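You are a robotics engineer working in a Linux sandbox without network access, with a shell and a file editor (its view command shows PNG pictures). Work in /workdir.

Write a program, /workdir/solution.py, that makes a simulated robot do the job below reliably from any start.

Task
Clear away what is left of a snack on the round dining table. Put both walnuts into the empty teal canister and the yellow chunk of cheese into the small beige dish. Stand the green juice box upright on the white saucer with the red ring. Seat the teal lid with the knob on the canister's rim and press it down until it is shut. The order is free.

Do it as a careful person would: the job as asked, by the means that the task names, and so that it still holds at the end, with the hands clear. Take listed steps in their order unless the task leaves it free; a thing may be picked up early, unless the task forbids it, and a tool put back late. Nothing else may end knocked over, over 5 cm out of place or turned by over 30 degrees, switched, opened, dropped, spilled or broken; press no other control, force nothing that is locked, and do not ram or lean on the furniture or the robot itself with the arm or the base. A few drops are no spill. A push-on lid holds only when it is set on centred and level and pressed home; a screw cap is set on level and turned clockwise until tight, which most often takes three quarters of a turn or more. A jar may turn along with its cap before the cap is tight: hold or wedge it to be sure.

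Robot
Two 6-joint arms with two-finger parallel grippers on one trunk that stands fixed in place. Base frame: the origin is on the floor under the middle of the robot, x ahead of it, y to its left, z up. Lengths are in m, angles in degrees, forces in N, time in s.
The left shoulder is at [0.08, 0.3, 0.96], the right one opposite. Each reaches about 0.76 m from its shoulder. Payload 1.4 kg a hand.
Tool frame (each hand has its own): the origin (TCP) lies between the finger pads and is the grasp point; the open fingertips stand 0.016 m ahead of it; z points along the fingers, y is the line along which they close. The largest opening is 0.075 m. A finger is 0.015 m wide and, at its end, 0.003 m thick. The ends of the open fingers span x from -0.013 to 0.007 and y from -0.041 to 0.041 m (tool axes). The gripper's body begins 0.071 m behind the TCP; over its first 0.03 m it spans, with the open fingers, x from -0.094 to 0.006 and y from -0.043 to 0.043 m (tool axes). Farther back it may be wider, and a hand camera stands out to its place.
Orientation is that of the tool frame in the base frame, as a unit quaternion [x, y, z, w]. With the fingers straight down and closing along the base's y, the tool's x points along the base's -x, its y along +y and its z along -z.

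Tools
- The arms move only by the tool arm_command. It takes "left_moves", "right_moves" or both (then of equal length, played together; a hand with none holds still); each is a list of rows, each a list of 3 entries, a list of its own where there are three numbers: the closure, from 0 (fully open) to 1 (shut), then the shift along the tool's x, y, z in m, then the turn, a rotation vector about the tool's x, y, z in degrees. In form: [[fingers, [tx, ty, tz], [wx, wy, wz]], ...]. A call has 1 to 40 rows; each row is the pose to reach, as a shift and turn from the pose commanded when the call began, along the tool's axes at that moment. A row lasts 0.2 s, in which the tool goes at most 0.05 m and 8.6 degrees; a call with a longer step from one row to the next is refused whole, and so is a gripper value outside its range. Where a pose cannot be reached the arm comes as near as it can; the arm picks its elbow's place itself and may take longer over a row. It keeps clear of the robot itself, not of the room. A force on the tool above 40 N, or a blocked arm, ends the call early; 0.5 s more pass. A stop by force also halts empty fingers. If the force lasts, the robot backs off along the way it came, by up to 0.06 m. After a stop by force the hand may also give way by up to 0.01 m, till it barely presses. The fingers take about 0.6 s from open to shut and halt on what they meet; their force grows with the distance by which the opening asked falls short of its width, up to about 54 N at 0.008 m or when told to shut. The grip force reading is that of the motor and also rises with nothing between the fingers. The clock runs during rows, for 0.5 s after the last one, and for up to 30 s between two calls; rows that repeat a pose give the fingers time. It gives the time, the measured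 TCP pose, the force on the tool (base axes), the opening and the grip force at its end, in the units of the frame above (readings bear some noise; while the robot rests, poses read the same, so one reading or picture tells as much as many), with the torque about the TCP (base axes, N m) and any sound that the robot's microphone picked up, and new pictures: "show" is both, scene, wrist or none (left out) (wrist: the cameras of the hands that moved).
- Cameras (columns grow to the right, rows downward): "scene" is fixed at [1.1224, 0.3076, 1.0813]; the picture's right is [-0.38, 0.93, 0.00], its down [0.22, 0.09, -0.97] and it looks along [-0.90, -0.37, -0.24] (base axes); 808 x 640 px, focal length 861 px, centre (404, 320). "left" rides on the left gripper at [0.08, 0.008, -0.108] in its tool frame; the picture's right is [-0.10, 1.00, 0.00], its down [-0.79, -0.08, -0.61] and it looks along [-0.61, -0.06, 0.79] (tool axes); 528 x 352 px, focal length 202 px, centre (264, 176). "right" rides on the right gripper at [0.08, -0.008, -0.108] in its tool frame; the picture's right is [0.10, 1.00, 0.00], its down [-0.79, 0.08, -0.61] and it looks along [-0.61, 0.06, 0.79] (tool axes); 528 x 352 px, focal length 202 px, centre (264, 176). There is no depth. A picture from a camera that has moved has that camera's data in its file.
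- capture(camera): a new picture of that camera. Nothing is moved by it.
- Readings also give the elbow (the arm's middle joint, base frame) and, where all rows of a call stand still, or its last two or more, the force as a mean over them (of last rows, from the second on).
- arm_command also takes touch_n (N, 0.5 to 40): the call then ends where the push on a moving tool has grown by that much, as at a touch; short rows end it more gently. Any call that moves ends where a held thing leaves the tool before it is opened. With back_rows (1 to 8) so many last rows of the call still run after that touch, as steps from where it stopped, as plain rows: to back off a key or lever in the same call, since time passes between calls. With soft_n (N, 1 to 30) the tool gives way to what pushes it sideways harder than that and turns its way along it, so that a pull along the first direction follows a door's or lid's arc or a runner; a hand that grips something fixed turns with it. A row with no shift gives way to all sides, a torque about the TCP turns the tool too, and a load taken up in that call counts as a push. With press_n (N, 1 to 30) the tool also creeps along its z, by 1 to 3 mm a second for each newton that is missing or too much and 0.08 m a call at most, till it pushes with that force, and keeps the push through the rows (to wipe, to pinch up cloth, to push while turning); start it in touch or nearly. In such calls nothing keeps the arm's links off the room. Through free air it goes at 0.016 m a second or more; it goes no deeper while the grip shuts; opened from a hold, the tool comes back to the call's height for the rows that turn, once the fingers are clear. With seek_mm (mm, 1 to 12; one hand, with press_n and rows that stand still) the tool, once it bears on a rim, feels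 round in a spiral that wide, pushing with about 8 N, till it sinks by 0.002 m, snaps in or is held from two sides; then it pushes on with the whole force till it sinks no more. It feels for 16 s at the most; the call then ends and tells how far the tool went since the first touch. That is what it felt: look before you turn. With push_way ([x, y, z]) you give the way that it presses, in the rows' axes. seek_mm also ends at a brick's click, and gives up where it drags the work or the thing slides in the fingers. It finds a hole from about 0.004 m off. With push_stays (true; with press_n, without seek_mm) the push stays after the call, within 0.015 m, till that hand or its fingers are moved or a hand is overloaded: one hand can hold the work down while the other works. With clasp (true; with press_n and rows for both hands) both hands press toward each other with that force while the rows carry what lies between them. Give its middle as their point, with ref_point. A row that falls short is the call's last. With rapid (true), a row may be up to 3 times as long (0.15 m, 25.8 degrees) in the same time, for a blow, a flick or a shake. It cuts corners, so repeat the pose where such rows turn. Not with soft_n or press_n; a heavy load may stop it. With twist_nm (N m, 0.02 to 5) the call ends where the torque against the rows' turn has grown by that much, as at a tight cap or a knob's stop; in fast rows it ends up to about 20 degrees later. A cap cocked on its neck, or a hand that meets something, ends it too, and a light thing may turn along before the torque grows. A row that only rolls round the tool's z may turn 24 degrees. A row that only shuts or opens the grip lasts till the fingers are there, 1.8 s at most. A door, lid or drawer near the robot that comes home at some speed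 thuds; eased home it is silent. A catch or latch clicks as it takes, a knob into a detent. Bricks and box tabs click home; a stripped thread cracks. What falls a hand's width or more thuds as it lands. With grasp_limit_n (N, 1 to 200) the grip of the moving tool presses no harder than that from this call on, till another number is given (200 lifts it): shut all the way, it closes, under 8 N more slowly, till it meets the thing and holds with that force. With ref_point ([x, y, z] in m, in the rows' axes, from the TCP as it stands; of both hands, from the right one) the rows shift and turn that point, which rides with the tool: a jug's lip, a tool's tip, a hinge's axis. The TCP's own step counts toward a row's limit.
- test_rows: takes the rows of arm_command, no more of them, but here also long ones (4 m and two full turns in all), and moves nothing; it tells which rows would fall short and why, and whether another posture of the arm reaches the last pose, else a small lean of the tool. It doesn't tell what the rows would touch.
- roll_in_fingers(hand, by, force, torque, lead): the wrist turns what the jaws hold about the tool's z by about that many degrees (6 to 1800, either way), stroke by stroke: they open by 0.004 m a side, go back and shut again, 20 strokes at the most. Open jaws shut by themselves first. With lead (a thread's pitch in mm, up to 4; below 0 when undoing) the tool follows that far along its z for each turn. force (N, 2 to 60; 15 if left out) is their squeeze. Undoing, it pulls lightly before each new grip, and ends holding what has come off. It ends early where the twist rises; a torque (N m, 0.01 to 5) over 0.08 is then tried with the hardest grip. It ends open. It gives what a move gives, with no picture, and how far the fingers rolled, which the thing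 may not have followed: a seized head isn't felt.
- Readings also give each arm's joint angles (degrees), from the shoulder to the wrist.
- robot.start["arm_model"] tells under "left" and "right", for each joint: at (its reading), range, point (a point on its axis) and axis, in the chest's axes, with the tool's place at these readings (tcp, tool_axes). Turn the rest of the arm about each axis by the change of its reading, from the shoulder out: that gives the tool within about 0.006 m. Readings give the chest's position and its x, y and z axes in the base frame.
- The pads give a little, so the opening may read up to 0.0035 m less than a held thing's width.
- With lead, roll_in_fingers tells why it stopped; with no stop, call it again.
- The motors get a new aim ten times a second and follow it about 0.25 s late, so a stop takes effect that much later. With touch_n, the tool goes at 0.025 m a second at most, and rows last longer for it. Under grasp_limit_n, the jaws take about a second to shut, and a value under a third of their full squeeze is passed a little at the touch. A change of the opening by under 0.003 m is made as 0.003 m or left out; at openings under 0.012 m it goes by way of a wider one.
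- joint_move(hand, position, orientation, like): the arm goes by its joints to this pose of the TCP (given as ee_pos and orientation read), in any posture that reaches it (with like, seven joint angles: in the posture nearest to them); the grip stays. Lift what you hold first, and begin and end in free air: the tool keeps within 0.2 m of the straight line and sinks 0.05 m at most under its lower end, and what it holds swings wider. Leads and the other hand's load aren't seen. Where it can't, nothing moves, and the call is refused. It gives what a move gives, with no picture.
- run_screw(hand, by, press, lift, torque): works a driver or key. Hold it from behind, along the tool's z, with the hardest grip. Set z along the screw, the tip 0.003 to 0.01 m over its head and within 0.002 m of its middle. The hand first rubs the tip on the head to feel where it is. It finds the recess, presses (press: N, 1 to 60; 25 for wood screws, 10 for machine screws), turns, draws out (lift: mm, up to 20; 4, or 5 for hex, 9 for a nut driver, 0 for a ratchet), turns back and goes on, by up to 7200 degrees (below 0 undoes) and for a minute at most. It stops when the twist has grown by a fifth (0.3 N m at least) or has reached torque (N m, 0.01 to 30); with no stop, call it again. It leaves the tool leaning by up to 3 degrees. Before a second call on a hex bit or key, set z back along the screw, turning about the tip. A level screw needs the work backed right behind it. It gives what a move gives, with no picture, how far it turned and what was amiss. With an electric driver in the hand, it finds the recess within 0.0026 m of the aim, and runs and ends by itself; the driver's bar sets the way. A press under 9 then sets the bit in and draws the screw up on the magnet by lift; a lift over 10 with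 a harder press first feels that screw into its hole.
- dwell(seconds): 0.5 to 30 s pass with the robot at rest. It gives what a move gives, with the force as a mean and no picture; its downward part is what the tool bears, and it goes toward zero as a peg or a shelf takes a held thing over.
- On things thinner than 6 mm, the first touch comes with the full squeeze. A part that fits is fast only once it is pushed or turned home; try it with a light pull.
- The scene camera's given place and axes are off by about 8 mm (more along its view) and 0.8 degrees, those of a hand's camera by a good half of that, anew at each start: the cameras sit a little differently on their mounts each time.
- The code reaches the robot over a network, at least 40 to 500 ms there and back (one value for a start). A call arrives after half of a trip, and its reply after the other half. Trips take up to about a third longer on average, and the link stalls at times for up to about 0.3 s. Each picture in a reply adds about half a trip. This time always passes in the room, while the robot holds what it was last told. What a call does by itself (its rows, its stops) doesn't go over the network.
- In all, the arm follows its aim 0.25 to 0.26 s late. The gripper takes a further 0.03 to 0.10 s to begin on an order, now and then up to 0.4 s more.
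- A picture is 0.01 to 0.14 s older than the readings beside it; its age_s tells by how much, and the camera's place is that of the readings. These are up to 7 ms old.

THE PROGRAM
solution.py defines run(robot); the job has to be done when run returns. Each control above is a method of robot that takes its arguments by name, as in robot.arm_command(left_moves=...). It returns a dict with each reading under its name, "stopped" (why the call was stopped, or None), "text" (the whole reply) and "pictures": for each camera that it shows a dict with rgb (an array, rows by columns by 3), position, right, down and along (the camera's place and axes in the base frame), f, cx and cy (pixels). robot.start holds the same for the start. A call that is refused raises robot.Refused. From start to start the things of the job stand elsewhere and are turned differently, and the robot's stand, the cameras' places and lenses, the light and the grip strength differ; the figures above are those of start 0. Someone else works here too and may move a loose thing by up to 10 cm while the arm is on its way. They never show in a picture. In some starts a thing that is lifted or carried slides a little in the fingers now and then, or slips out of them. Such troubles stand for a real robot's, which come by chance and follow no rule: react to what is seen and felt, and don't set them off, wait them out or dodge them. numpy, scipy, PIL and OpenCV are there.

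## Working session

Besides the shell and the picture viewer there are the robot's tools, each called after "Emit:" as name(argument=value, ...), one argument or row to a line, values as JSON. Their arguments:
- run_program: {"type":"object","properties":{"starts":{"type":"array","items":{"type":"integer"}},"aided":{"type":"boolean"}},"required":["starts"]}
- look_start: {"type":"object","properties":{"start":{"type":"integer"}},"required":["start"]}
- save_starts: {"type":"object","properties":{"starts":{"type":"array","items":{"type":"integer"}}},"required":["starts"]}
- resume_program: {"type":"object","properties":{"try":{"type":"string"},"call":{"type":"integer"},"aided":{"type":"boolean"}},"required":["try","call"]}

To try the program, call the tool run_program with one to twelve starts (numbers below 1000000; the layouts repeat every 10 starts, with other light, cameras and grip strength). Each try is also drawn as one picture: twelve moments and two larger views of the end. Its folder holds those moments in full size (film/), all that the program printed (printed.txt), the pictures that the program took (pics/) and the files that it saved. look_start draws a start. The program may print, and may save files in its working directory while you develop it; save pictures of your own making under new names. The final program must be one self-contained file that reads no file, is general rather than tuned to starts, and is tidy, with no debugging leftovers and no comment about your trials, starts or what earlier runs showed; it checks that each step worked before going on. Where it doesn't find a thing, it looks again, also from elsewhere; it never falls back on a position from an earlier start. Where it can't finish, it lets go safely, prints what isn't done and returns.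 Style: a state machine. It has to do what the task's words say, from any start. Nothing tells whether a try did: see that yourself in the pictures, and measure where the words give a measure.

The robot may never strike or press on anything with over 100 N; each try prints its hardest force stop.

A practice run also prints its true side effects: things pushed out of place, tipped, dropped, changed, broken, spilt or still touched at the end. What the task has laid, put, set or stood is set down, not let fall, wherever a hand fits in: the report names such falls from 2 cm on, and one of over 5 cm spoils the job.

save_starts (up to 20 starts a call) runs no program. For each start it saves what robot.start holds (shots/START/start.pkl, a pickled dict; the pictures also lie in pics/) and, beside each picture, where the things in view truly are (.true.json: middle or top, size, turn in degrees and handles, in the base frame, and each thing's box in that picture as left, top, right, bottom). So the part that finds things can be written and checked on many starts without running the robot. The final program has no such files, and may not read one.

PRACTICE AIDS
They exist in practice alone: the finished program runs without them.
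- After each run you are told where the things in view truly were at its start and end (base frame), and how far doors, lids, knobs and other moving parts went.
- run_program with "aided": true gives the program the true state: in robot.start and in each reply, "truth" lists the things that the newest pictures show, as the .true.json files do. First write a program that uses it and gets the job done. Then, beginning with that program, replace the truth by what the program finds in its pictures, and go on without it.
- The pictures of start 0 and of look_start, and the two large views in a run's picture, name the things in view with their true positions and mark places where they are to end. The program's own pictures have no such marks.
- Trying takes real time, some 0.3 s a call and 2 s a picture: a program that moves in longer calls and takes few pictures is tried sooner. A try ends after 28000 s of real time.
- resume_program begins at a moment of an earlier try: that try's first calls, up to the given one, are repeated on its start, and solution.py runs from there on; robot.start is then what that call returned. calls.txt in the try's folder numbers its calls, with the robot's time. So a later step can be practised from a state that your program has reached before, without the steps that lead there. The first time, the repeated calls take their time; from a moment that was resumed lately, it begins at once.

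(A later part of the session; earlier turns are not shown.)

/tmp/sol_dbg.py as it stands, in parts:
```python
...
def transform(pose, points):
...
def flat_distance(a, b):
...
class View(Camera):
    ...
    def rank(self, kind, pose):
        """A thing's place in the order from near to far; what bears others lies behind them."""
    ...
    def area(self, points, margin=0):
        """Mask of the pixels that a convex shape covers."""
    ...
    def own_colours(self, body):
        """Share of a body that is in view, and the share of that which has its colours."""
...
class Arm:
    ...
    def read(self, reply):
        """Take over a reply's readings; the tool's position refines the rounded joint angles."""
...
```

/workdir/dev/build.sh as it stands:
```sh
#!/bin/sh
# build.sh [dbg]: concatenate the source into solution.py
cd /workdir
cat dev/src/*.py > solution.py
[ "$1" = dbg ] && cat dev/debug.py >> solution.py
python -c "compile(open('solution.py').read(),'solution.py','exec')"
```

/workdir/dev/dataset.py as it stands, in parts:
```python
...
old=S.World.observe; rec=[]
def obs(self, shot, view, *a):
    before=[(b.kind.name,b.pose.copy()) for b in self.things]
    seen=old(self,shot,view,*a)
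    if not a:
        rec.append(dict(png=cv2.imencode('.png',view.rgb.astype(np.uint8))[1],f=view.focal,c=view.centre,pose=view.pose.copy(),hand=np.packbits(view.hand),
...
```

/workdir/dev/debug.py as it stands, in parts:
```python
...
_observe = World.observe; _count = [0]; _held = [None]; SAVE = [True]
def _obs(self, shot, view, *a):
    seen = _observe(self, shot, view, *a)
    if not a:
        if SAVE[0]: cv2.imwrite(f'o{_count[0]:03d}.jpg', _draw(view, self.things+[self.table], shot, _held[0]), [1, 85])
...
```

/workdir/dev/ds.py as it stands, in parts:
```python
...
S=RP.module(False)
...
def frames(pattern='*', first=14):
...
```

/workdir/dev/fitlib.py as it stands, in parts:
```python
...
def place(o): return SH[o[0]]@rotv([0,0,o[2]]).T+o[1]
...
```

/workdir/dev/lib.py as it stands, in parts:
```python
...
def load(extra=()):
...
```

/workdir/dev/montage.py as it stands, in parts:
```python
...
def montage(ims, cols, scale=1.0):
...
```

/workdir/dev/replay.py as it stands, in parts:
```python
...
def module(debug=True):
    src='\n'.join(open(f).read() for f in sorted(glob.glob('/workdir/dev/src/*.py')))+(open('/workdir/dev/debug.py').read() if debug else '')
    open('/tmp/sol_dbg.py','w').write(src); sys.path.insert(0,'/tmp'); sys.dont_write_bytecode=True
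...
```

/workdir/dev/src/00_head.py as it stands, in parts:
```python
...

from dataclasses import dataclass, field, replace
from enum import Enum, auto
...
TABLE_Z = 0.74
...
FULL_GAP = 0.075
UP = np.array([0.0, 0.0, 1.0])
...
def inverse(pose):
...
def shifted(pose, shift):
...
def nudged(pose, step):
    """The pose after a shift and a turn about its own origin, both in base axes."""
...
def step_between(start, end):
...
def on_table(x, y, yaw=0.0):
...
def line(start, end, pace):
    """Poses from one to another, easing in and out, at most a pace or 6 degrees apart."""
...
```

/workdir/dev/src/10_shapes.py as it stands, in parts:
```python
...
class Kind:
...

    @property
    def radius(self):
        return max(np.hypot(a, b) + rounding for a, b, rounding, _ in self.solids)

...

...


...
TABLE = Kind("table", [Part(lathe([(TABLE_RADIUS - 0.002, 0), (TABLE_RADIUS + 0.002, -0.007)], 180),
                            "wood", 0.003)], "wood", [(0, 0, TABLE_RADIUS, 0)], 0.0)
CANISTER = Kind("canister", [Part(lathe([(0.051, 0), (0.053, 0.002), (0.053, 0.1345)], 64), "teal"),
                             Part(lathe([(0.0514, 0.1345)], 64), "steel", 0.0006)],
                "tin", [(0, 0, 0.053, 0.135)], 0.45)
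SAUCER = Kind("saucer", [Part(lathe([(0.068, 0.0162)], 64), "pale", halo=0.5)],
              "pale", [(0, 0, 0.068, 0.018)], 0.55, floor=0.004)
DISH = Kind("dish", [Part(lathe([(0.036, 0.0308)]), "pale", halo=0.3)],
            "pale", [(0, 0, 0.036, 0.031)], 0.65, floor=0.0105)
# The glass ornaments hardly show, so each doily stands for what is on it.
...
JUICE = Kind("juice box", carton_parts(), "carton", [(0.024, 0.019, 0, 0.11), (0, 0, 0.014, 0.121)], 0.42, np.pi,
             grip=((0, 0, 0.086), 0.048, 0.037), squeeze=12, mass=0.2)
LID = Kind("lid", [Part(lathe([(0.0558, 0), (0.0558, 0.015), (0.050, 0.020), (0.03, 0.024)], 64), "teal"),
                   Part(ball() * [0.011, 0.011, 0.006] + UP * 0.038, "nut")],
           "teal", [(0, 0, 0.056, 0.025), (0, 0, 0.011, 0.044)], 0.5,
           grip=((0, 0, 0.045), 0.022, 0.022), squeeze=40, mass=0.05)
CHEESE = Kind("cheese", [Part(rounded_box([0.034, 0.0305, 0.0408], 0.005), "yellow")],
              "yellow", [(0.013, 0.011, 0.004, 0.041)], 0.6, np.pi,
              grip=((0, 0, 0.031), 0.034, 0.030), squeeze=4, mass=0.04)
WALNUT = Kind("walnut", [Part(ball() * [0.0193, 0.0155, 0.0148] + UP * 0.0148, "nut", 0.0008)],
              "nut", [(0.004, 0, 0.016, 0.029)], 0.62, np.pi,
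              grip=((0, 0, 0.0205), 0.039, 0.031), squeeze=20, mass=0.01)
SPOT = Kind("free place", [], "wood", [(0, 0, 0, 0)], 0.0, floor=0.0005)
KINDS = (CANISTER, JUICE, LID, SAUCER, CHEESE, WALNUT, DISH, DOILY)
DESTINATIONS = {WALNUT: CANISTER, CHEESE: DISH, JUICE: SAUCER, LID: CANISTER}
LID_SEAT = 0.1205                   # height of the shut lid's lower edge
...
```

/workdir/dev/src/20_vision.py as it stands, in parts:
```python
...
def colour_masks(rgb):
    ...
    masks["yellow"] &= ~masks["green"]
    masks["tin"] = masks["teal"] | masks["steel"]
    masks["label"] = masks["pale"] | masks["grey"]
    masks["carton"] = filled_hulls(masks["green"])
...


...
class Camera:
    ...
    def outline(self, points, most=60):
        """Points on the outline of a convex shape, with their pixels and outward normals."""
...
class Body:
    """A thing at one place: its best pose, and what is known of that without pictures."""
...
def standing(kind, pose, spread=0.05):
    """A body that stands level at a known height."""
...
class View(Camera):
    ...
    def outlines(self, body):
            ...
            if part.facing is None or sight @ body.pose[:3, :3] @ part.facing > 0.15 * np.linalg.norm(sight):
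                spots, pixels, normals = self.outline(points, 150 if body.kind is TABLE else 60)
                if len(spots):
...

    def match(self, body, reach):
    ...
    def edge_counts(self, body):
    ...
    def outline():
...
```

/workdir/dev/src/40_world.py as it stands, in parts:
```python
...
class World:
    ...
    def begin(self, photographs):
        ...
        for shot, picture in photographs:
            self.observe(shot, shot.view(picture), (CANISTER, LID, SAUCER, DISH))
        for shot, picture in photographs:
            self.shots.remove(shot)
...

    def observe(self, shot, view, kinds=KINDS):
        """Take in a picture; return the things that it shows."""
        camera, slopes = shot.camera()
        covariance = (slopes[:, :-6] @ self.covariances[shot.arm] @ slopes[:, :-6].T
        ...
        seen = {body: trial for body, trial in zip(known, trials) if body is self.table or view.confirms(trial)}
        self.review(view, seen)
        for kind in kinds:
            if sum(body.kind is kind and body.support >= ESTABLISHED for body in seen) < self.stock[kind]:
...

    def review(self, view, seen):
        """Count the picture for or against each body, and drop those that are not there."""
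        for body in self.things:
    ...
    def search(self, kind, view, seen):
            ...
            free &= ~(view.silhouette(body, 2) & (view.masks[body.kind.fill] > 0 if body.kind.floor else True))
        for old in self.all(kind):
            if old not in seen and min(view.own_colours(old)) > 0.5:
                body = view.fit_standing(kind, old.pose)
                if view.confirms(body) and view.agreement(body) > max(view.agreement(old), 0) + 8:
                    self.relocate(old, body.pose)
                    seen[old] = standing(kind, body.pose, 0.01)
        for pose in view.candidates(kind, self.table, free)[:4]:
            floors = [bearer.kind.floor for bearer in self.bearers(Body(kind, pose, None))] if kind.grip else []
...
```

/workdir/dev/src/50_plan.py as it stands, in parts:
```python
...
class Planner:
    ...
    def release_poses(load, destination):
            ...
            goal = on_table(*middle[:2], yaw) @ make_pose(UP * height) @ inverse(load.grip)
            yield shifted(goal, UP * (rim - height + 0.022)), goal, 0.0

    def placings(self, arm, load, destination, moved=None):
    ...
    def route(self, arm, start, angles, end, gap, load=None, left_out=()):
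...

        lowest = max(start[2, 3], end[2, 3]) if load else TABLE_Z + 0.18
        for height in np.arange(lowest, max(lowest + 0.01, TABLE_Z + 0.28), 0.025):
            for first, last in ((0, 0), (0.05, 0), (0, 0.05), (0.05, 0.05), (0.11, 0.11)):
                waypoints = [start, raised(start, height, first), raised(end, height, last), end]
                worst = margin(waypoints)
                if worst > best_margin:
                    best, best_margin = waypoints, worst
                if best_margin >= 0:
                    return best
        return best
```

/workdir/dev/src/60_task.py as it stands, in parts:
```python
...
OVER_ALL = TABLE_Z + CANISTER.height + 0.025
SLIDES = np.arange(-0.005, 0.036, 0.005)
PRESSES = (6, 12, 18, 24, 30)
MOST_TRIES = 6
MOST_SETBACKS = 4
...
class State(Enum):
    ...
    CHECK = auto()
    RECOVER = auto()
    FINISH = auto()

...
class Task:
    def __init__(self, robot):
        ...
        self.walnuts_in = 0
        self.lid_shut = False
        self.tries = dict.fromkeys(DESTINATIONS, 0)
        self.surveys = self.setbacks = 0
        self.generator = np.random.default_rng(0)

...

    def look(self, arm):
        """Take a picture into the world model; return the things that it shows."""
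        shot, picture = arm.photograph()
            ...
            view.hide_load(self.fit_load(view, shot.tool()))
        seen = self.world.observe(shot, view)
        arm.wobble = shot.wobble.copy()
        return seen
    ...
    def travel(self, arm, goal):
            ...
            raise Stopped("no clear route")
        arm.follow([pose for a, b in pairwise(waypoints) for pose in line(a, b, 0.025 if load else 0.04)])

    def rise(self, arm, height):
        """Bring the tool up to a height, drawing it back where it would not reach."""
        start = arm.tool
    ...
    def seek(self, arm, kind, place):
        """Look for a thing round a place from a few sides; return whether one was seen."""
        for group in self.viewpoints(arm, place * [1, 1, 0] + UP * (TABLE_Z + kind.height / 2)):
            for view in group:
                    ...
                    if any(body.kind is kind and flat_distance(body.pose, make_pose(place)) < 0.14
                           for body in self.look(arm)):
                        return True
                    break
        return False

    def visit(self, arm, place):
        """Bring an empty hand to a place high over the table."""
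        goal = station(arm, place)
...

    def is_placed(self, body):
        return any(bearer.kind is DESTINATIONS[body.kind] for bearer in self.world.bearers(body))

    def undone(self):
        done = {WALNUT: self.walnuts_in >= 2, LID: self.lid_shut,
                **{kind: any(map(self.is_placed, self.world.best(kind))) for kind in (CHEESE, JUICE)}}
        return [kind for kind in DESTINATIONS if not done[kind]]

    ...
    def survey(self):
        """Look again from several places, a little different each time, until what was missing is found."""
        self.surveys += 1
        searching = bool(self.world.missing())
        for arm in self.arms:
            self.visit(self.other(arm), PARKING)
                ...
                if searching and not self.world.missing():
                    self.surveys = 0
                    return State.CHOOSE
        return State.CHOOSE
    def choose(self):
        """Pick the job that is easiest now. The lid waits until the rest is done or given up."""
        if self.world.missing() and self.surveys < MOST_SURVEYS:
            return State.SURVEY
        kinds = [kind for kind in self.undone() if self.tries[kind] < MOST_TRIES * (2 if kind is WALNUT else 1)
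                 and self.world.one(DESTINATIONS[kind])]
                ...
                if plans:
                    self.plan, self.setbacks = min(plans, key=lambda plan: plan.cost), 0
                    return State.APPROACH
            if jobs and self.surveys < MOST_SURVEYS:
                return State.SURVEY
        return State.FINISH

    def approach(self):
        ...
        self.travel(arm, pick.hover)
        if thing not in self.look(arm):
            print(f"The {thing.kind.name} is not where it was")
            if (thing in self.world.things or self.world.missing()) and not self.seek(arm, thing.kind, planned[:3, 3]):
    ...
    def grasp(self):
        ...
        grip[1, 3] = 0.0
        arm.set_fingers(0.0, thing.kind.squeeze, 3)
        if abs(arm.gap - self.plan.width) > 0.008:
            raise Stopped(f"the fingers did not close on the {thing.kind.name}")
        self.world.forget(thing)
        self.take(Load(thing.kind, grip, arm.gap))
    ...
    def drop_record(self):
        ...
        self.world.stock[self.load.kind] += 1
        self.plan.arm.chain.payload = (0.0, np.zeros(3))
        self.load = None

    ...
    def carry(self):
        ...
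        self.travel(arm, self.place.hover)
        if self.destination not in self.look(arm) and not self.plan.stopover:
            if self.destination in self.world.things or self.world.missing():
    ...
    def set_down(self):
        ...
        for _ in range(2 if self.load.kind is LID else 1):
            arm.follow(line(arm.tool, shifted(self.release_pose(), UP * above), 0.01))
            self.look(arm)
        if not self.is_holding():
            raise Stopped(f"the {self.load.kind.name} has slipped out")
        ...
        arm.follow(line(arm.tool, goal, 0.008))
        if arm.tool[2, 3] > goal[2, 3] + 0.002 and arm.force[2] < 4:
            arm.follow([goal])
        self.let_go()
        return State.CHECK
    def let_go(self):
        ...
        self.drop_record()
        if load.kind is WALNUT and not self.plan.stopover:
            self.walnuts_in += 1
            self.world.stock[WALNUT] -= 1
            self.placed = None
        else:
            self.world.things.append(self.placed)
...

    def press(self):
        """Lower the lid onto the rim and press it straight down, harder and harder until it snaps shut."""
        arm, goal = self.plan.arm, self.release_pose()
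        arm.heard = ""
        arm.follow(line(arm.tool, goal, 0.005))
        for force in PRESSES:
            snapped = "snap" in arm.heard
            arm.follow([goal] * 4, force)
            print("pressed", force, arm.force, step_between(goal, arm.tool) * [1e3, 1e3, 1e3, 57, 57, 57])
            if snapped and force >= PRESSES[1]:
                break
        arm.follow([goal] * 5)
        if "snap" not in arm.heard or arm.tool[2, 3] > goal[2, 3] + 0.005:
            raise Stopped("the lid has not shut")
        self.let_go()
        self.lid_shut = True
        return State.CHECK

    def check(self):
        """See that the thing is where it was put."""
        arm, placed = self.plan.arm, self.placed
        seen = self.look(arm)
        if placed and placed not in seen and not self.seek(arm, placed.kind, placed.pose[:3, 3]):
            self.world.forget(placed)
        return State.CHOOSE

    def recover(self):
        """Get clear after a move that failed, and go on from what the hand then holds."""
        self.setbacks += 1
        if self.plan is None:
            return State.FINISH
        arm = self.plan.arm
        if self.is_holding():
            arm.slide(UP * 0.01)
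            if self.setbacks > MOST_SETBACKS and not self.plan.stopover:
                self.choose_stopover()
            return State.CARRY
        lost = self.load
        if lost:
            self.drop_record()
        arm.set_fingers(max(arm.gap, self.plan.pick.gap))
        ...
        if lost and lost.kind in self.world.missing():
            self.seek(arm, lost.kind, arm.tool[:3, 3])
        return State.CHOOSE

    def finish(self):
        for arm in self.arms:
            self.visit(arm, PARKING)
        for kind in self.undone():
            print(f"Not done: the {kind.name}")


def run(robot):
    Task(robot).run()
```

View /tmp/m.png

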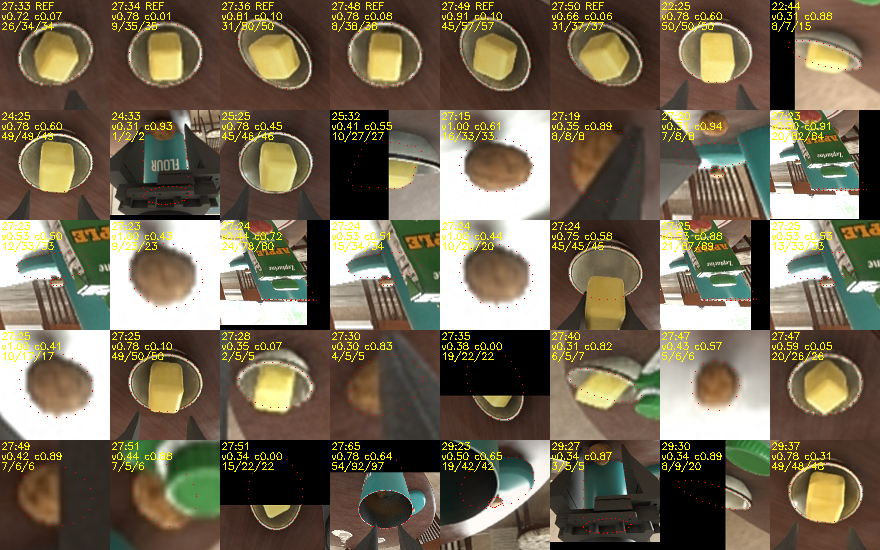

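```bash
cd /workdir; cat > /tmp/c.py <<'EOF'
import sys; sys.path.insert(0,'/workdir/dev')
from ds import *
np.set_printoptions(precision=2,suppress=True,linewidth=200)
for name,v,bodies,r in frames():
    for b in bodies:
        if b.kind is not S.DISH: continue
        iv,own=v.own_colours(b)
        if iv<.5 or own>.75: continue
        sm=cv2.GaussianBlur(v.rgb,(0,0),.8); body=np.median(sm[295:330,200:330].reshape(-1,3),axis=0); L=np.log((sm+3)/(body+3))
        m=v.area(S.transform(b.pose,b.kind.parts[0].points))&(v.front>v.rank(b.kind,b.pose)-.02); m=cv2.erode(m.astype(np.uint8),np.ones((3,3)))>0
        q=lambda a: np.percentile(a[m],[10,50,90])
        print(name[9:],'red',q(L[...,0]-L[...,1]),'blue',q(L[...,2]-L[...,1]),'light',q(L[...,1]))
EOF
OMP_NUM_THREADS=1 python /tmp/c.py
```

```text
22:25 red [-0.02  0.04  0.06] blue [-0.27 -0.21 -0.04] light [0.33 0.68 1.15]
24:25 red [-0.01  0.04  0.06] blue [-0.28 -0.21 -0.06] light [0.47 0.77 1.27]
25:25 red [0.01 0.05 0.08] blue [-0.44 -0.23 -0.1 ] light [0.39 0.76 1.27]
27:24 red [-0.    0.03  0.05] blue [-0.19 -0.15 -0.09] light [0.42 0.53 0.86]
27:25 red [0.01 0.05 0.08] blue [-0.34 -0.23 -0.08] light [-0.1   0.3   0.82]
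27:33 red [0.01 0.04 0.07] blue [-0.25 -0.18 -0.08] light [0.08 0.39 0.69]
27:34 red [0.02 0.06 0.09] blue [-0.29 -0.21 -0.09] light [-0.03  0.2   0.62]
27:36 red [0.01 0.05 0.08] blue [-0.26 -0.2  -0.09] light [-0.12  0.33  0.65]
27:47 red [0.02 0.04 0.06] blue [-0.23 -0.16 -0.09] light [0.18 0.45 0.69]
27:48 red [0.03 0.06 0.11] blue [-0.32 -0.21 -0.1 ] light [-0.02  0.28  0.62]
27:49 red [0.02 0.05 0.08] blue [-0.29 -0.21 -0.1 ] light [-0.07  0.32  0.68]
27:50 red [0.02 0.04 0.07] blue [-0.26 -0.21 -0.1 ] light [0.09 0.38 0.65]
29:37 red [0.   0.09 0.12] blue [-0.47 -0.27 -0.07] light [0.11 0.66 1.26]
36:25 red [-0.01  0.05  0.08] blue [-0.33 -0.23 -0.04] light [0.41 0.67 1.09]
```

```bash
cd /workdir; python - <<'EOF'
import re
p='dev/src/20_vision.py'; s=open(p).read()
s=s.replace('''    masks["tin"] = masks["teal"] | masks["steel"]
''','''    masks["beige"] = masks["pale"] | (np.abs(red) < 0.14) & (blue > -0.36) & (blue < -0.06) & (light > -0.2)
    masks["tin"] = masks["teal"] | masks["steel"]
''')
open(p,'w').write(s)
p='dev/src/10_shapes.py'; s=open(p).read()
s=s.replace('''            "pale", [(0, 0, 0.036, 0.031)], 0.65''','''            "beige", [(0, 0, 0.036, 0.031)], 0.65''')
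open(p,'w').write(s)
EOF
OMP_NUM_THREADS=1 python dev/t_conf.py dish
cat > /tmp/c.py <<'EOF'
import sys; sys.path.insert(0,'/workdir/dev')
from ds import *
from montage import montage
ims=[]
for name,v,bodies,r in frames(first=36):
    if any(b.kind is S.LID for b in bodies): continue
    for b in bodies:
        if b.kind is not S.CANISTER or S.flat_distance(v.pose,b.pose)>.2: continue
        iv,own=v.own_colours(b); t=S.Body(b.kind,b.pose,np.minimum(b.spread,[.002]*3+[.1]*3)); v.align([t],4)
        print(name,b.was_seen,'%.2f %.2f'%(iv,own),'%.0f %d %d'%v.edge_counts(t))
        im=v.rgb.astype(np.uint8)[...,::-1].copy(); im[v.hand]//=2
        for u in v.match(t,3).pixels: cv2.circle(im,tuple(np.round(u).astype(int).tolist()),1,(0,0,255),-1)
        cv2.putText(im,name[9:],(100,12),0,.5,(0,255,255),1); ims.append(im[:230,100:428])
cv2.imwrite('/tmp/m.png',montage(ims[::2][:12],4,.8))
EOF
OMP_NUM_THREADS=1 python /tmp/c.py
```

```text
kind: in view, confirmed, refuted, revealed {'juice box': [90, 89, 0, 60], 'saucer': [89, 89, 0, 59], 'cheese': [79, 75, 0, 60], 'walnut': [140, 131, 0, 126], 'doily': [189, 176, 0, 129], 'canister': [111, 105, 0, 62], 'dish': [65, 55, 0, 26], 'lid': [92, 87, 0, 65]}
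011_start22:41 False 0.22 0.92 7 12 12
011_start22:43 True 0.22 0.91 19 27 27
011_start22:44 False 0.22 0.92 6 11 11
011_start22:45 False 0.22 0.92 6 12 12
011_start24:40 True 0.38 0.95 20 20 20
011_start24:41 True 0.31 0.74 15 25 25
011_start24:42 True 0.31 0.86 12 15 15
011_start24:43 True 0.28 0.86 12 15 15
011_start25:40 True 0.41 0.95 21 22 22
011_start25:41 True 0.41 0.89 15 17 17
011_start25:42 True 0.34 0.85 15 16 16
011_start25:43 True 0.34 0.88 15 17 17
011_start27:71 True 0.59 0.96 24 37 37
011_start27:75 True 0.59 0.95 23 37 37
011_start27:76 True 0.16 0.74 22 32 32
011_start27:77 True 0.19 0.90 9 18 18
011_start27:78 True 0.19 0.91 9 12 12
011_start29:41 True 0.31 0.92 12 27 27
011_start29:42 True 0.28 0.95 13 16 16
011_start29:43 True 0.31 0.95 14 20 20
011_start36:40 True 0.19 0.78 12 12 12
011_start36:41 True 0.38 0.91 15 26 26
011_start36:42 True 0.41 0.92 9 16 16
011_start36:43 True 0.41 0.92 9 17 17
```

View /tmp/m.png

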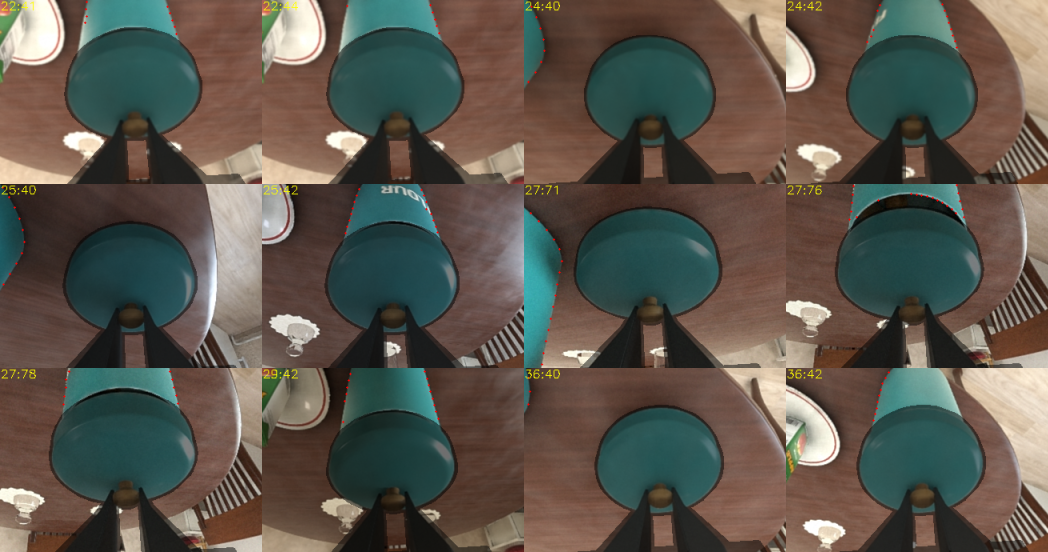

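```bash
cd /workdir; grep -o "o0[0-9][0-9].*juice box([^)]*)" runs/011_start22/dbg.txt | sed -E 's/ wob.*juice/ juice/' | tail -22 | tr '\n' ';'; echo; python dev/events.py runs/01* | grep -v "released\|snap\|pop" | cut -c1-150
```

```text
o014 right juice box(0.7,1.2,0°);o015 right juice box(0.9,1.4,0°);o019 right juice box(2.9,1.8,-0°);o026 right juice box(1.7,0.6,-3°);o027 right juice box(-6.2,14.0,-0°);o028 right juice box(-5.7,12.0,-3°);o041 left juice box(-4.6,12.7,-8°);o043 left juice box(-4.4,12.6,-9°);o044 left juice box(-4.4,12.7,-9°);o045 left juice box(-4.4,12.8,-10°);o046 left juice box(-4.6,13.1,-10°);
runs/010_start13
  54:SLIDE juice box tool[12.  2. 21.] base[ -4.  -4. -23.] tilt 0->1 gap 35.6 F 10.7
  171:SLIDE walnut tool[-4. -9. -3.] base[-0. -9.  5.] tilt 1->14 gap 36.4 F 16.2
runs/010_start20
  58:SLIDE juice box tool[ 7. -5.  1.] base[-1. -9. -3.] tilt 1->1 gap 35.9 F 12.0
  116:thud
  211:MOVED canister [14. -3.  8.] yaw 44->44 tilt 12
  212:MOVED canister [-37.  13.  -9.] yaw 44->33 tilt 0
runs/010_start21
  132:SLIDE walnut tool[-3. -6.  3.] base[ 7. -2. -1.] tilt 0->0 gap 33.5 F 19.2
  200:MOVED canister [12. -3.  7.] yaw 51->52 tilt 9
  203:MOVED canister [21. -4.  7.] yaw 52->54 tilt 25
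  203:SLIDE lid tool[ -2.  -2. -15.] base[-11.   1.  10.] tilt 9->25 gap 20.3 F 39.7
  206:MOVED walnut [-72.  56.  -8.] yaw 26->-46 tilt 160
  206:MOVED canister [-70.  18. -15.] yaw 54->43 tilt 0
runs/010_start8
  59:SLIDE juice box tool[ 3. -6.  0.] base[ 0. -6. -2.] tilt 0->0 gap 35.8 F 12.8
  81:SLIDE cheese chunk tool[ -2. -10.   1.] base[ 4. -9. -1.] tilt 1->0 gap 30.0 F 6.7
  106:SLIDE walnut tool[-10.  -1.  -3.] base[ 8. -3.  6.] tilt 1->14 gap 30.4 F 17.1
  115:thud
  131:SLIDE walnut tool[-3. -2.  5.] base[ 4. -3. -3.] tilt 0->14 gap 33.2 F 16.5
  155:SLIDE lid tool[ 0. -6.  1.] base[-1. -6. -1.] tilt 1->1 gap 20.4 F 36.9
  176:MOVED canister [ 30. -11.  13.] yaw -149->-146 tilt 24
  176:SLIDE lid tool[ -1.  -1. -17.] base[-10.   2.  13.] tilt 0->24 gap 20.2 F 35.4
  179:MOVED walnut [-88.  34.  -7.] yaw -96->-147 tilt 140
  179:MOVED canister [-97.  28. -13.] yaw -146->-135 tilt 0
runs/011_start22
  112:thud
runs/011_start24
  108:SLIDE walnut tool[-5. -5. -2.] base[ 2. -6.  4.] tilt 0->20 gap 33.3 F 16.6
  115:thud
  130:SLIDE walnut tool[ 7. -0. -0.] base[-6.  1. -3.] tilt 0->15 gap 37.8 F 16.8
runs/011_start25
  107:SLIDE walnut tool[6. 6. 4.] base[-2.  7. -7.] tilt 1->11 gap 29.1 F 16.5
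  130:SLIDE walnut tool[-9. -5.  4.] base[ 8. -7.  1.] tilt 1->8 gap 31.6 F 16.5
  154:SLIDE lid tool[ 1. 10. -0.] base[ 2. 10. -0.] tilt 1->2 gap 19.9 F 35.8
runs/011_start27
  57:SLIDE juice box tool[14. -0. 30.] base[ -7.   0. -32.] tilt 0->1 gap 44.4 F 15.0
  60:SLIDE juice box tool[-11.  12.   6.] base[ 1. 17. -3.] tilt 1->2 gap 44.4 F 14.6
  84:SLIDE cheese chunk tool[-5.  6. -1.] base[4. 6. 2.] tilt 1->0 gap 30.1 F 7.0
  222:SLIDE walnut tool[ 5. -3. -5.] base[-7. -1.  2.] tilt 1->26 gap 29.0 F 17.8
  244:STOP stopped in row 5 (left hand): the held thing left the tool; the comman
  244:SLIDE lid tool[17. -0. 25.] base[ -3.   1. -30.] tilt 0->0 gap 0.0 F 46.0
  262:STOP stopped in row 4 (left hand): the held thing left the tool; the comman
runs/011_start29
  90:thud
  108:SLIDE walnut tool[ 4. -5. -2.] base[-6. -2. -0.] tilt 0->8 gap 29.7 F 16.3
runs/011_start36
  57:SLIDE juice box tool[17.  1. 30.] base[ -3.   3. -34.] tilt 1->2 gap 35.4 F 8.5
  60:SLIDE juice box tool[-1. -9. -4.] base[-7. -6.  4.] tilt 2->1 gap 35.4 F 10.0
  108:SLIDE walnut tool[ -6. -14.  -6.] base[ -1. -15.   7.] tilt 1->14 gap 28.8 F 16.9
  131:SLIDE walnut tool[ 2. -7. -9.] base[-7. -6.  7.] tilt 0->31 gap 29.3 F 16.6
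  138:thud
```

```bash
cd /workdir; sed -n '/o025/,/o029/p' runs/011_start22/dbg.txt | cut -c1-220; python dev/montage.py /tmp/m.png 3 0.42 runs/011_start22/o02[6-9].jpg runs/011_start22/o03[01].jpg
```

```text
   o025 right wob [-0.3  0.3 -0.3] walnut(-0.5,-1.2,-22°) doily(-8.4,-1.3) cheese(-3.2,-1.3,2°)
== choose (call 92)
   walnut [ 52.8 -15.6] right yaw 57 tilt 18 cost 2.24 3.8s
== approach (call 92)
      follow 29 err [0.2 0.4 1.8] 0.2° F [ 1.  -0.1  2.4]
   o026 right wob [ 0.3 -0.7  0.4] saucer(-0.3,0.5) walnut(-0.2,-0.4,-21°) juice box(1.7,0.6,-3°)
== grasp (call 96)
      follow 6 err [0.4 0.5 1.8] 0.2° F [ 0.3 -0.4  2.5]
   o027 right wob [ 0.4 -0.8  0.4] saucer(-0.7,0.4) walnut(-0.6,-0.4,-20°) juice box(-6.2,14.0,-0°)
      follow 1 err [-0.2 -0.3 -0.6] 0.2° F [6.8 1.5 1.7]
      follow 5 err [-1.8 -0.5 -4.2] 0.6° F [-0.7 -0.3 -1.8]
   held same d [0. 0. 0.] [0. 0. 0.] lean 0.5 z 25.2 gap 28.3 walnut(-0.6,-0.4,-16°) [([0.74, 0.769], 0), ([0.765, 0.794], 1)]
   o028 right wob [-0.2  0.  -0. ] canister(0.5,-0.2) saucer(-0.9,0.6) juice box(-5.7,12.0,-3°)
== carry (call 104)
      follow 27 err [ 0.7 -0.6  2.8] 0.4° F [8.3 6.  3.5]
   held same d [0. 0. 0.] [0. 0. 0.] lean 21.3 z 162.1 gap 28.3 walnut(-0.3,2.4,-17°) [([0.74, 0.769], 0), ([0.894, 0.936], 21)]
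   o029 right wob [ 0.9 -1.1 -1. ] canister(0.5,-0.3)
```

View /tmp/m.png

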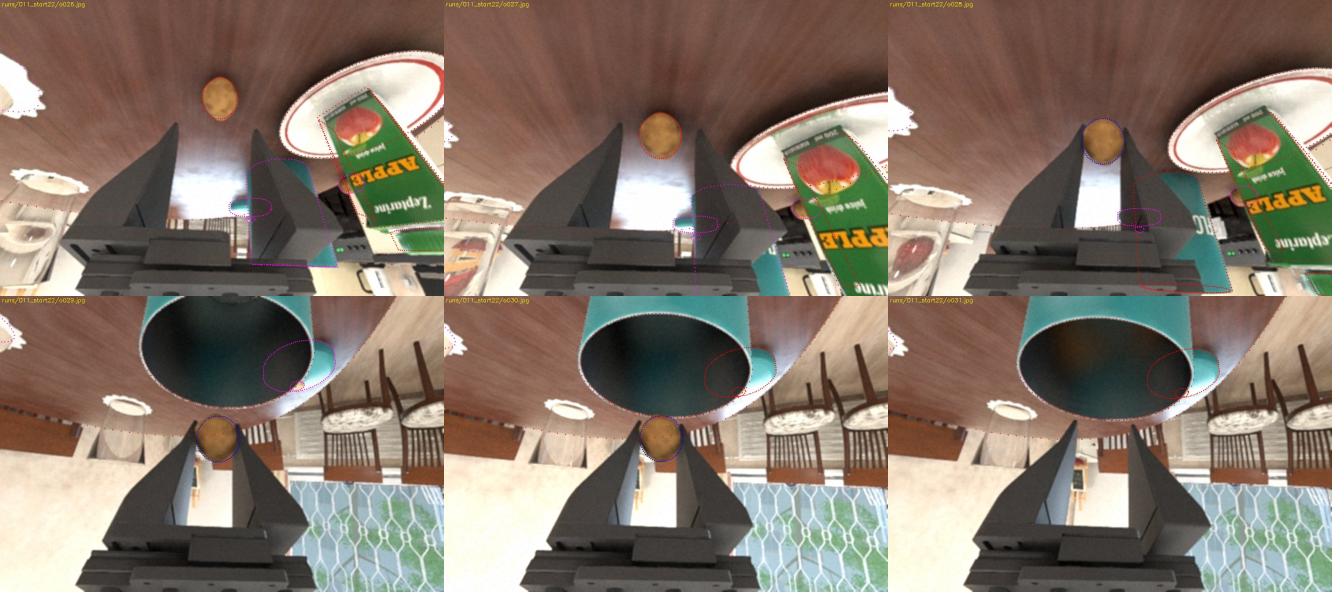

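```bash
cd /workdir; cp -r dev/src dev/src_011; python - <<'EOF'
def sub(p, *pairs):
    p='dev/src/'+p; s=open(p).read()
    for a,b in pairs:
        assert s.count(a)==1,(p,a,s.count(a))
        s=s.replace(a,b)
    open(p,'w').write(s)

sub('10_shapes.py', ('grip=((0, 0, 0.086), 0.048, 0.037)','grip=((0, 0, 0.074), 0.048, 0.037)'))
sub('20_vision.py', ('self.outline(points, 150 if body.kind is TABLE else 60)','self.outline(points, {TABLE: 150, CANISTER: 90}.get(body.kind, 60))'))

sub('40_world.py',
('''            self.observe(shot, shot.view(picture), (CANISTER, LID, SAUCER, DISH))
''','''            self.observe(shot, shot.view(picture), kinds=(CANISTER, LID, SAUCER, DISH))
'''),
('''    def observe(self, shot, view, kinds=KINDS):
        """Take in a picture; return the things that it shows."""
''','''    def observe(self, shot, view, focus=None, kinds=KINDS):
        """Take in a picture; return the things that it shows. The focus is the thing being worked on."""
'''),
('''        self.review(view, seen)
''','''        if focus in self.things and focus not in seen:
            self.refit(focus, view, seen)
        self.review(view, seen)
'''),
('''    def review(self, view, seen):
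''','''    def refit(self, old, view, seen):
        """Follow a body that is still about in its place but has been nudged or turned."""
        if min(view.own_colours(old)) > 0.5:
            body = view.fit_standing(old.kind, old.pose)
            if view.confirms(body) and view.agreement(body) > max(view.agreement(old), 0) + 8:
                self.relocate(old, body.pose)
                seen[old] = standing(old.kind, body.pose, 0.01)

    def review(self, view, seen):
'''),
('''        for old in self.all(kind):
            if old not in seen and min(view.own_colours(old)) > 0.5:
                body = view.fit_standing(kind, old.pose)
                if view.confirms(body) and view.agreement(body) > max(view.agreement(old), 0) + 8:
                    self.relocate(old, body.pose)
                    seen[old] = standing(kind, body.pose, 0.01)
''',''))

sub('50_plan.py',
('''            yield shifted(goal, UP * (rim - height + 0.022)), goal, 0.0
''','''            yield shifted(goal, UP * (rim - height + (0.032 if destination.kind is SAUCER else 0.022))), goal, 0.0
'''),
('''        lowest = max(start[2, 3], end[2, 3]) if load else TABLE_Z + 0.18
        for height in np.arange(lowest, max(lowest + 0.01, TABLE_Z + 0.28), 0.025):
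            for first, last in ((0, 0), (0.05, 0), (0, 0.05), (0.05, 0.05), (0.11, 0.11)):
                waypoints = [start, raised(start, height, first), raised(end, height, last), end]
                worst = margin(waypoints)
                if worst > best_margin:
                    best, best_margin = waypoints, worst
                if best_margin >= 0:
                    return best
        return best
''','''        def choices():
            way, length = step_between(start, end), flat_distance(start, end)
            for short in (0.12, 0.15, 0.18, 0.22):
                if load and way[2] > 0.015 and length > short + 0.03:
                    foot = nudged(start, way * [1, 1, 0, 1, 1, 1] * (1 - short / length))
                    yield [start, foot, raised(foot, end[2, 3], 0), end]
            lowest = max(start[2, 3], end[2, 3]) if load else TABLE_Z + 0.18
            for height in np.arange(lowest, max(lowest + 0.01, TABLE_Z + 0.28), 0.025):
                for first, last in ((0, 0), (0.05, 0), (0, 0.05), (0.05, 0.05), (0.11, 0.11)):
                    yield [start, raised(start, height, first), raised(end, height, last), end]

        for waypoints in choices():
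            worst = margin(waypoints)
            if worst > best_margin:
                best, best_margin = waypoints, worst
            if best_margin >= 0:
                break
        return best
'''))

sub('60_task.py',
('''SLIDES = np.arange(-0.005, 0.036, 0.005)
PRESSES = (6, 12, 18, 24, 30)
''','''SLIDES = np.arange(-0.005, 0.046, 0.005)
MOST_SLIDE = 0.02
SEATING_FORCES = (7, 12)
SHUTTING_FORCES = (14, 20, 26, 32)
'''),
('''    RECOVER = auto()
''','''    VERIFY = auto()
    RECOVER = auto()
'''),
('''        self.lid_shut = False
        self.tries = dict.fromkeys(DESTINATIONS, 0)
        self.surveys = self.setbacks = 0
''','''        self.lid_shut = self.verified = False
        self.tries = dict.fromkeys(DESTINATIONS, 0)
        self.surveys = {}       # how often each missing kind has been searched for
        self.setbacks = 0
'''),
('''    def look(self, arm):
''','''    def look(self, arm, focus=None):
'''),
('''        seen = self.world.observe(shot, view)
''','''        seen = self.world.observe(shot, view, focus)
'''),
('''        arm.follow([pose for a, b in pairwise(waypoints) for pose in line(a, b, 0.025 if load else 0.04)])
''','''        arm.follow([pose for a, b in pairwise(waypoints) for pose in line(a, b, 0.025 if load else 0.04)])
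        if np.linalg.norm(step_between(arm.tool, goal)[:3]) > 0.025:
            raise Stopped("something holds the arm back")
'''),
('''        self.surveys += 1
        searching = bool(self.world.missing())
''','''        self.surveys = {kind: count + 1 for kind, count in self.surveys.items()}
        searching = bool(self.world.missing())
'''),
('''                    self.surveys = 0
''',''),
('''        if self.world.missing() and self.surveys < MOST_SURVEYS:
            return State.SURVEY
''','''        self.surveys = {kind: self.surveys.get(kind, 0) for kind in self.world.missing()}
        if any(count < MOST_SURVEYS for count in self.surveys.values()):
            return State.SURVEY
'''),
('''                    self.plan, self.setbacks = min(plans, key=lambda plan: plan.cost), 0
                    return State.APPROACH
            if jobs and self.surveys < MOST_SURVEYS:
                return State.SURVEY
        return State.FINISH
''','''                    self.plan = min(plans, key=lambda plan: plan.cost)
                    self.setbacks, self.verified = 0, False
                    return State.APPROACH
            if jobs:
                for thing, _ in jobs:
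                    self.tries[thing.kind] += MOST_TRIES // 2
                return State.SURVEY
        return State.FINISH if self.verified else State.VERIFY
'''),
('''        if thing not in self.look(arm):
''','''        if thing not in self.look(arm, thing):
'''),
('''        self.look(arm)
        if thing not in self.world.things or''','''        self.look(arm, thing)
        if thing not in self.world.things or'''),
('''        arm.set_fingers(0.0, thing.kind.squeeze, 3)
        if abs(arm.gap - self.plan.width) > 0.008:
''','''        arm.set_fingers(0.0, thing.kind.squeeze, 3)
        if abs(arm.gap - self.plan.width) > 0.008:
            self.world.relocate(thing, thing.pose)
'''),
('''        self.look(arm)
        return State.CARRY
''','''        self.look(arm)
        slid = inverse(self.load.grip)[2, 3] - thing.kind.grip[0][2] > MOST_SLIDE
        if slid and self.tries[thing.kind] < MOST_TRIES - 2:
            print(f"The {thing.kind.name} has slid down in the fingers; it is put back and taken anew")
            self.plan.stopover = standing(SPOT, on_table(*thing.pose[:2, 3]))
        return State.CARRY
'''),
('''        self.plan.arm.chain.payload = (0.0, np.zeros(3))
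''','''        self.plan.arm.chain.payload, self.plan.arm.press = (0.0, np.zeros(3)), 0.0
'''),
('''        if self.destination not in self.look(arm) and not''','''        if self.destination not in self.look(arm, self.destination) and not'''),
('''            arm.follow(line(arm.tool, shifted(self.release_pose(), UP * above), 0.01))
            self.look(arm)
''','''            arm.follow(line(arm.tool, shifted(self.release_pose(), UP * above), 0.01))
            self.look(arm, self.destination)
'''),
('''        if arm.tool[2, 3] > goal[2, 3] + 0.002 and arm.force[2] < 4:
            arm.follow([goal])
''','''        if self.destination.kind.floor:
            arm.follow([goal] * 4, 9.81 * self.load.kind.mass + 1)
'''),
('''        if load.kind is WALNUT and not self.plan.stopover:
            self.walnuts_in += 1
            self.world.stock[WALNUT] -= 1
            self.placed = None
''','''        if load.kind is WALNUT and not self.plan.stopover:
            self.placed = None
'''))
p='dev/src/60_task.py'; s=open(p).read()
a=s.index('    def press(self):'); b=s.index('    def recover(self):')
s=s[:a]+'''    def press(self):
        """Seat the lid on the rim, then press it home with the open fingertips, which cannot pull it off again."""
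        arm, goal = self.plan.arm, self.release_pose()
        arm.heard = ""
        arm.follow(line(arm.tool, goal, 0.005))
        for force in SEATING_FORCES:
            arm.follow([goal] * 4, force)
            if arm.tool[2, 3] < goal[2, 3] + 0.005:
                break
        else:
            arm.follow(line(goal, self.place.hover, 0.008))
            self.world.relocate(self.destination, self.destination.pose)
            self.seek(arm, CANISTER, self.destination.pose[:3, 3])
            raise Stopped("the lid does not go down over the rim")
        arm.set_fingers(self.load.width + 0.012, rows=2)
        for force in SHUTTING_FORCES:
            arm.follow([goal] * 4, force)
            if arm.has_heard_snap():
                break
        arm.follow([goal] * 6)
        self.let_go()
        self.lid_shut = arm.has_heard_snap()
        return State.CHECK

    def check(self):
        """See that the thing is where it was put. A walnut is in the canister if it shows nowhere outside."""
        arm, placed, outside = self.plan.arm, self.placed, len(self.world.all(WALNUT))
        seen = self.look(arm, placed)
        if placed is None:
            if len(self.world.all(WALNUT)) <= outside:
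                self.walnuts_in += 1
                self.world.stock[WALNUT] -= 1
        elif placed not in seen and not self.seek(arm, placed.kind, placed.pose[:3, 3]):
            self.world.forget(placed)
        return State.CHOOSE

    def verify(self):
        """Look once more at all that was put in place."""
        self.verified = True
        for thing in [*self.world.best(LID), *self.world.best(JUICE), *self.world.best(CHEESE)]:
            arm = self.arms[int(thing.pose[1, 3] < 0)]
            self.visit(self.other(arm), PARKING)
            arm.set_fingers(FULL_GAP)
            self.seek(arm, thing.kind, thing.pose[:3, 3])
        return State.CHOOSE

'''+s[b:]
a=s.index('    def finish(self):'); b=s.index('def run(robot):')
s=s[:a]+'''    def finish(self):
        """Put down whatever is still held, take the hands away and tell what is left."""
        if self.is_holding():
            with suppress(Stopped):
                self.abandon()
        for arm in self.arms:
            with suppress(Stopped):
                self.visit(arm, PARKING)
        for kind in self.undone():
            print(f"Not done: the {kind.name}")

    def abandon(self):
        """Lower the load onto whatever is under it and let go."""
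        arm = self.plan.arm
        points = transform(arm.tool @ self.load.grip, self.load.kind.points())
        obstacles = self.planner.others()
        drops = np.linspace(0, points[:, 2].min() - TABLE_Z, 40)
        drop = next((drop for drop in drops if obstacles.distance(points - UP * drop) < 0), drops[-1])
        arm.follow(line(arm.tool, shifted(arm.tool, -UP * drop), 0.008))
        arm.set_fingers(self.load.width + 0.012, rows=2)
        self.drop_record()
        self.rise(arm, OVER_ALL + 0.035)


'''+s[b:]
s=s.replace('''    def is_placed(self, body):
        return any(bearer.kind is DESTINATIONS[body.kind] for bearer in self.world.bearers(body))

    def undone(self):
        done = {WALNUT: self.walnuts_in >= 2, LID: self.lid_shut,
''','''    def is_placed(self, body):
        return any(bearer.kind is DESTINATIONS[body.kind] for bearer in self.world.bearers(body))

    def undone(self):
        lid_off = any(lid.pose[2, 3] < TABLE_Z + LID_SEAT / 2 and lid.support >= ESTABLISHED for lid in self.world.best(LID))
        done = {WALNUT: self.walnuts_in >= 2, LID: self.lid_shut and not lid_off,
''')
s=s.replace('''        for group in self.viewpoints(arm, place * [1, 1, 0] + UP * (TABLE_Z + kind.height / 2)):''','''        for group in self.viewpoints(arm, place + UP * kind.height / 2):''')
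s=s.replace('''            self.seek(arm, lost.kind, arm.tool[:3, 3])''','''            self.seek(arm, lost.kind, np.r_[arm.tool[:2, 3], TABLE_Z])''')
open(p,'w').write(s)
sub('35_motion.py', ('''    @property
    def tool(self):''','''    def has_heard_snap(self):
        """Whether a catch has snapped shut and not popped open since."""
        return self.heard.rfind("snap") > self.heard.rfind("pop")

    @property
    def tool(self):'''))
sub('00_head.py', ('from dataclasses import','from contextlib import suppress\nfrom dataclasses import'))
s=open('dev/debug.py').read()
s=s.replace('''def _obs(self, shot, view, *a):
    seen = _observe(self, shot, view, *a)
    if not a:''','''def _obs(self, shot, view, *a, **k):
    seen = _observe(self, shot, view, *a, **k)
    if not k:''')
open('dev/debug.py','w').write(s)
s=open('dev/dataset.py').read()
s=s.replace('def obs(self, shot, view, *a):','def obs(self, shot, view, *a, **k):').replace('old(self,shot,view,*a)','old(self,shot,view,*a,**k)').replace('if not a:','if not k:')
open('dev/dataset.py','w').write(s)
EOF
sh dev/build.sh dbg; OMP_NUM_THREADS=1 python dev/replay.py runs/011_start27 | grep -v follow | cut -c1-200 | head -30
```

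```text
== calibrate (call 0)
   canister(17.6,-1.2) juice box(18.8,-3.8,-1°) lid(17.7,-1.5) saucer(17.5,-2.5) cheese(19.0,-4.5,-0°) walnut(17.6,-2.0,-3°) walnut(19.6,-1.7,-12°) dish(17.8,-4.0) doily(12.6,-2.6)
== choose (call 46)
   juice box [ 47.4 -30.2] right yaw 10 tilt 18 cost 2.15 5.0s
== approach (call 46)
   o014 right wob [-0.2 -0.9 -0. ] canister(17.4,-1.0) juice box(19.4,-3.5,-1°) lid@0.610,0.245 saucer(17.6,-2.5) cheese(19.4,-4.5,0°) walnut(19.7,-1.4,-13°) doily(13.0,-2.2)
== grasp (call 51)
   o015 right wob [-0.1 -0.8 -0.4] juice box(20.1,-3.5,-0°) lid@0.610,0.245 cheese(20.0,-4.8,0°) dish(18.4,-4.0)
   held fit d [-0.5  2.3  1.7] [-0.8 -2.   0.3] lean 2.2 z -1.2 gap 44.4 juice box(25.9,-2.7,2°) [([0.74, 0.859], 1)]
   o016 right wob [-0.5 -0.1  0.2] lid@0.610,0.245 cheese(20.1,-4.8,0°) walnut(19.9,-1.3,-20°) dish(18.3,-3.9) doily(13.5,-2.0)
The juice box has slid down in the fingers; it is put back and taken anew
== carry (call 64)
CARRY: something holds the arm back
== recover (call 65)
== carry (call 66)
CARRY: something holds the arm back
== recover (call 68)
== carry (call 69)
CARRY: something holds the arm back
== recover (call 71)
== carry (call 72)
CARRY: something holds the arm back
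== recover (call 74)
== carry (call 75)
CARRY: something holds the arm back
== recover (call 77)
== carry (call 78)
CARRY: something holds the arm back
== recover (call 80)
== carry (call 81)
```

```bash
cd /workdir; sh dev/build.sh dbg; wc -l solution.py; grep -n "def press\|def verify\|def abandon\|def refit\|def has_heard_snap\|def choices" solution.py
```

```text
1912 solution.py
777:    def has_heard_snap(self):
1017:    def refit(self, old, view, seen):
1375:        def choices():
1740:    def press(self):
1776:    def verify(self):
1818:    def abandon(self):
```

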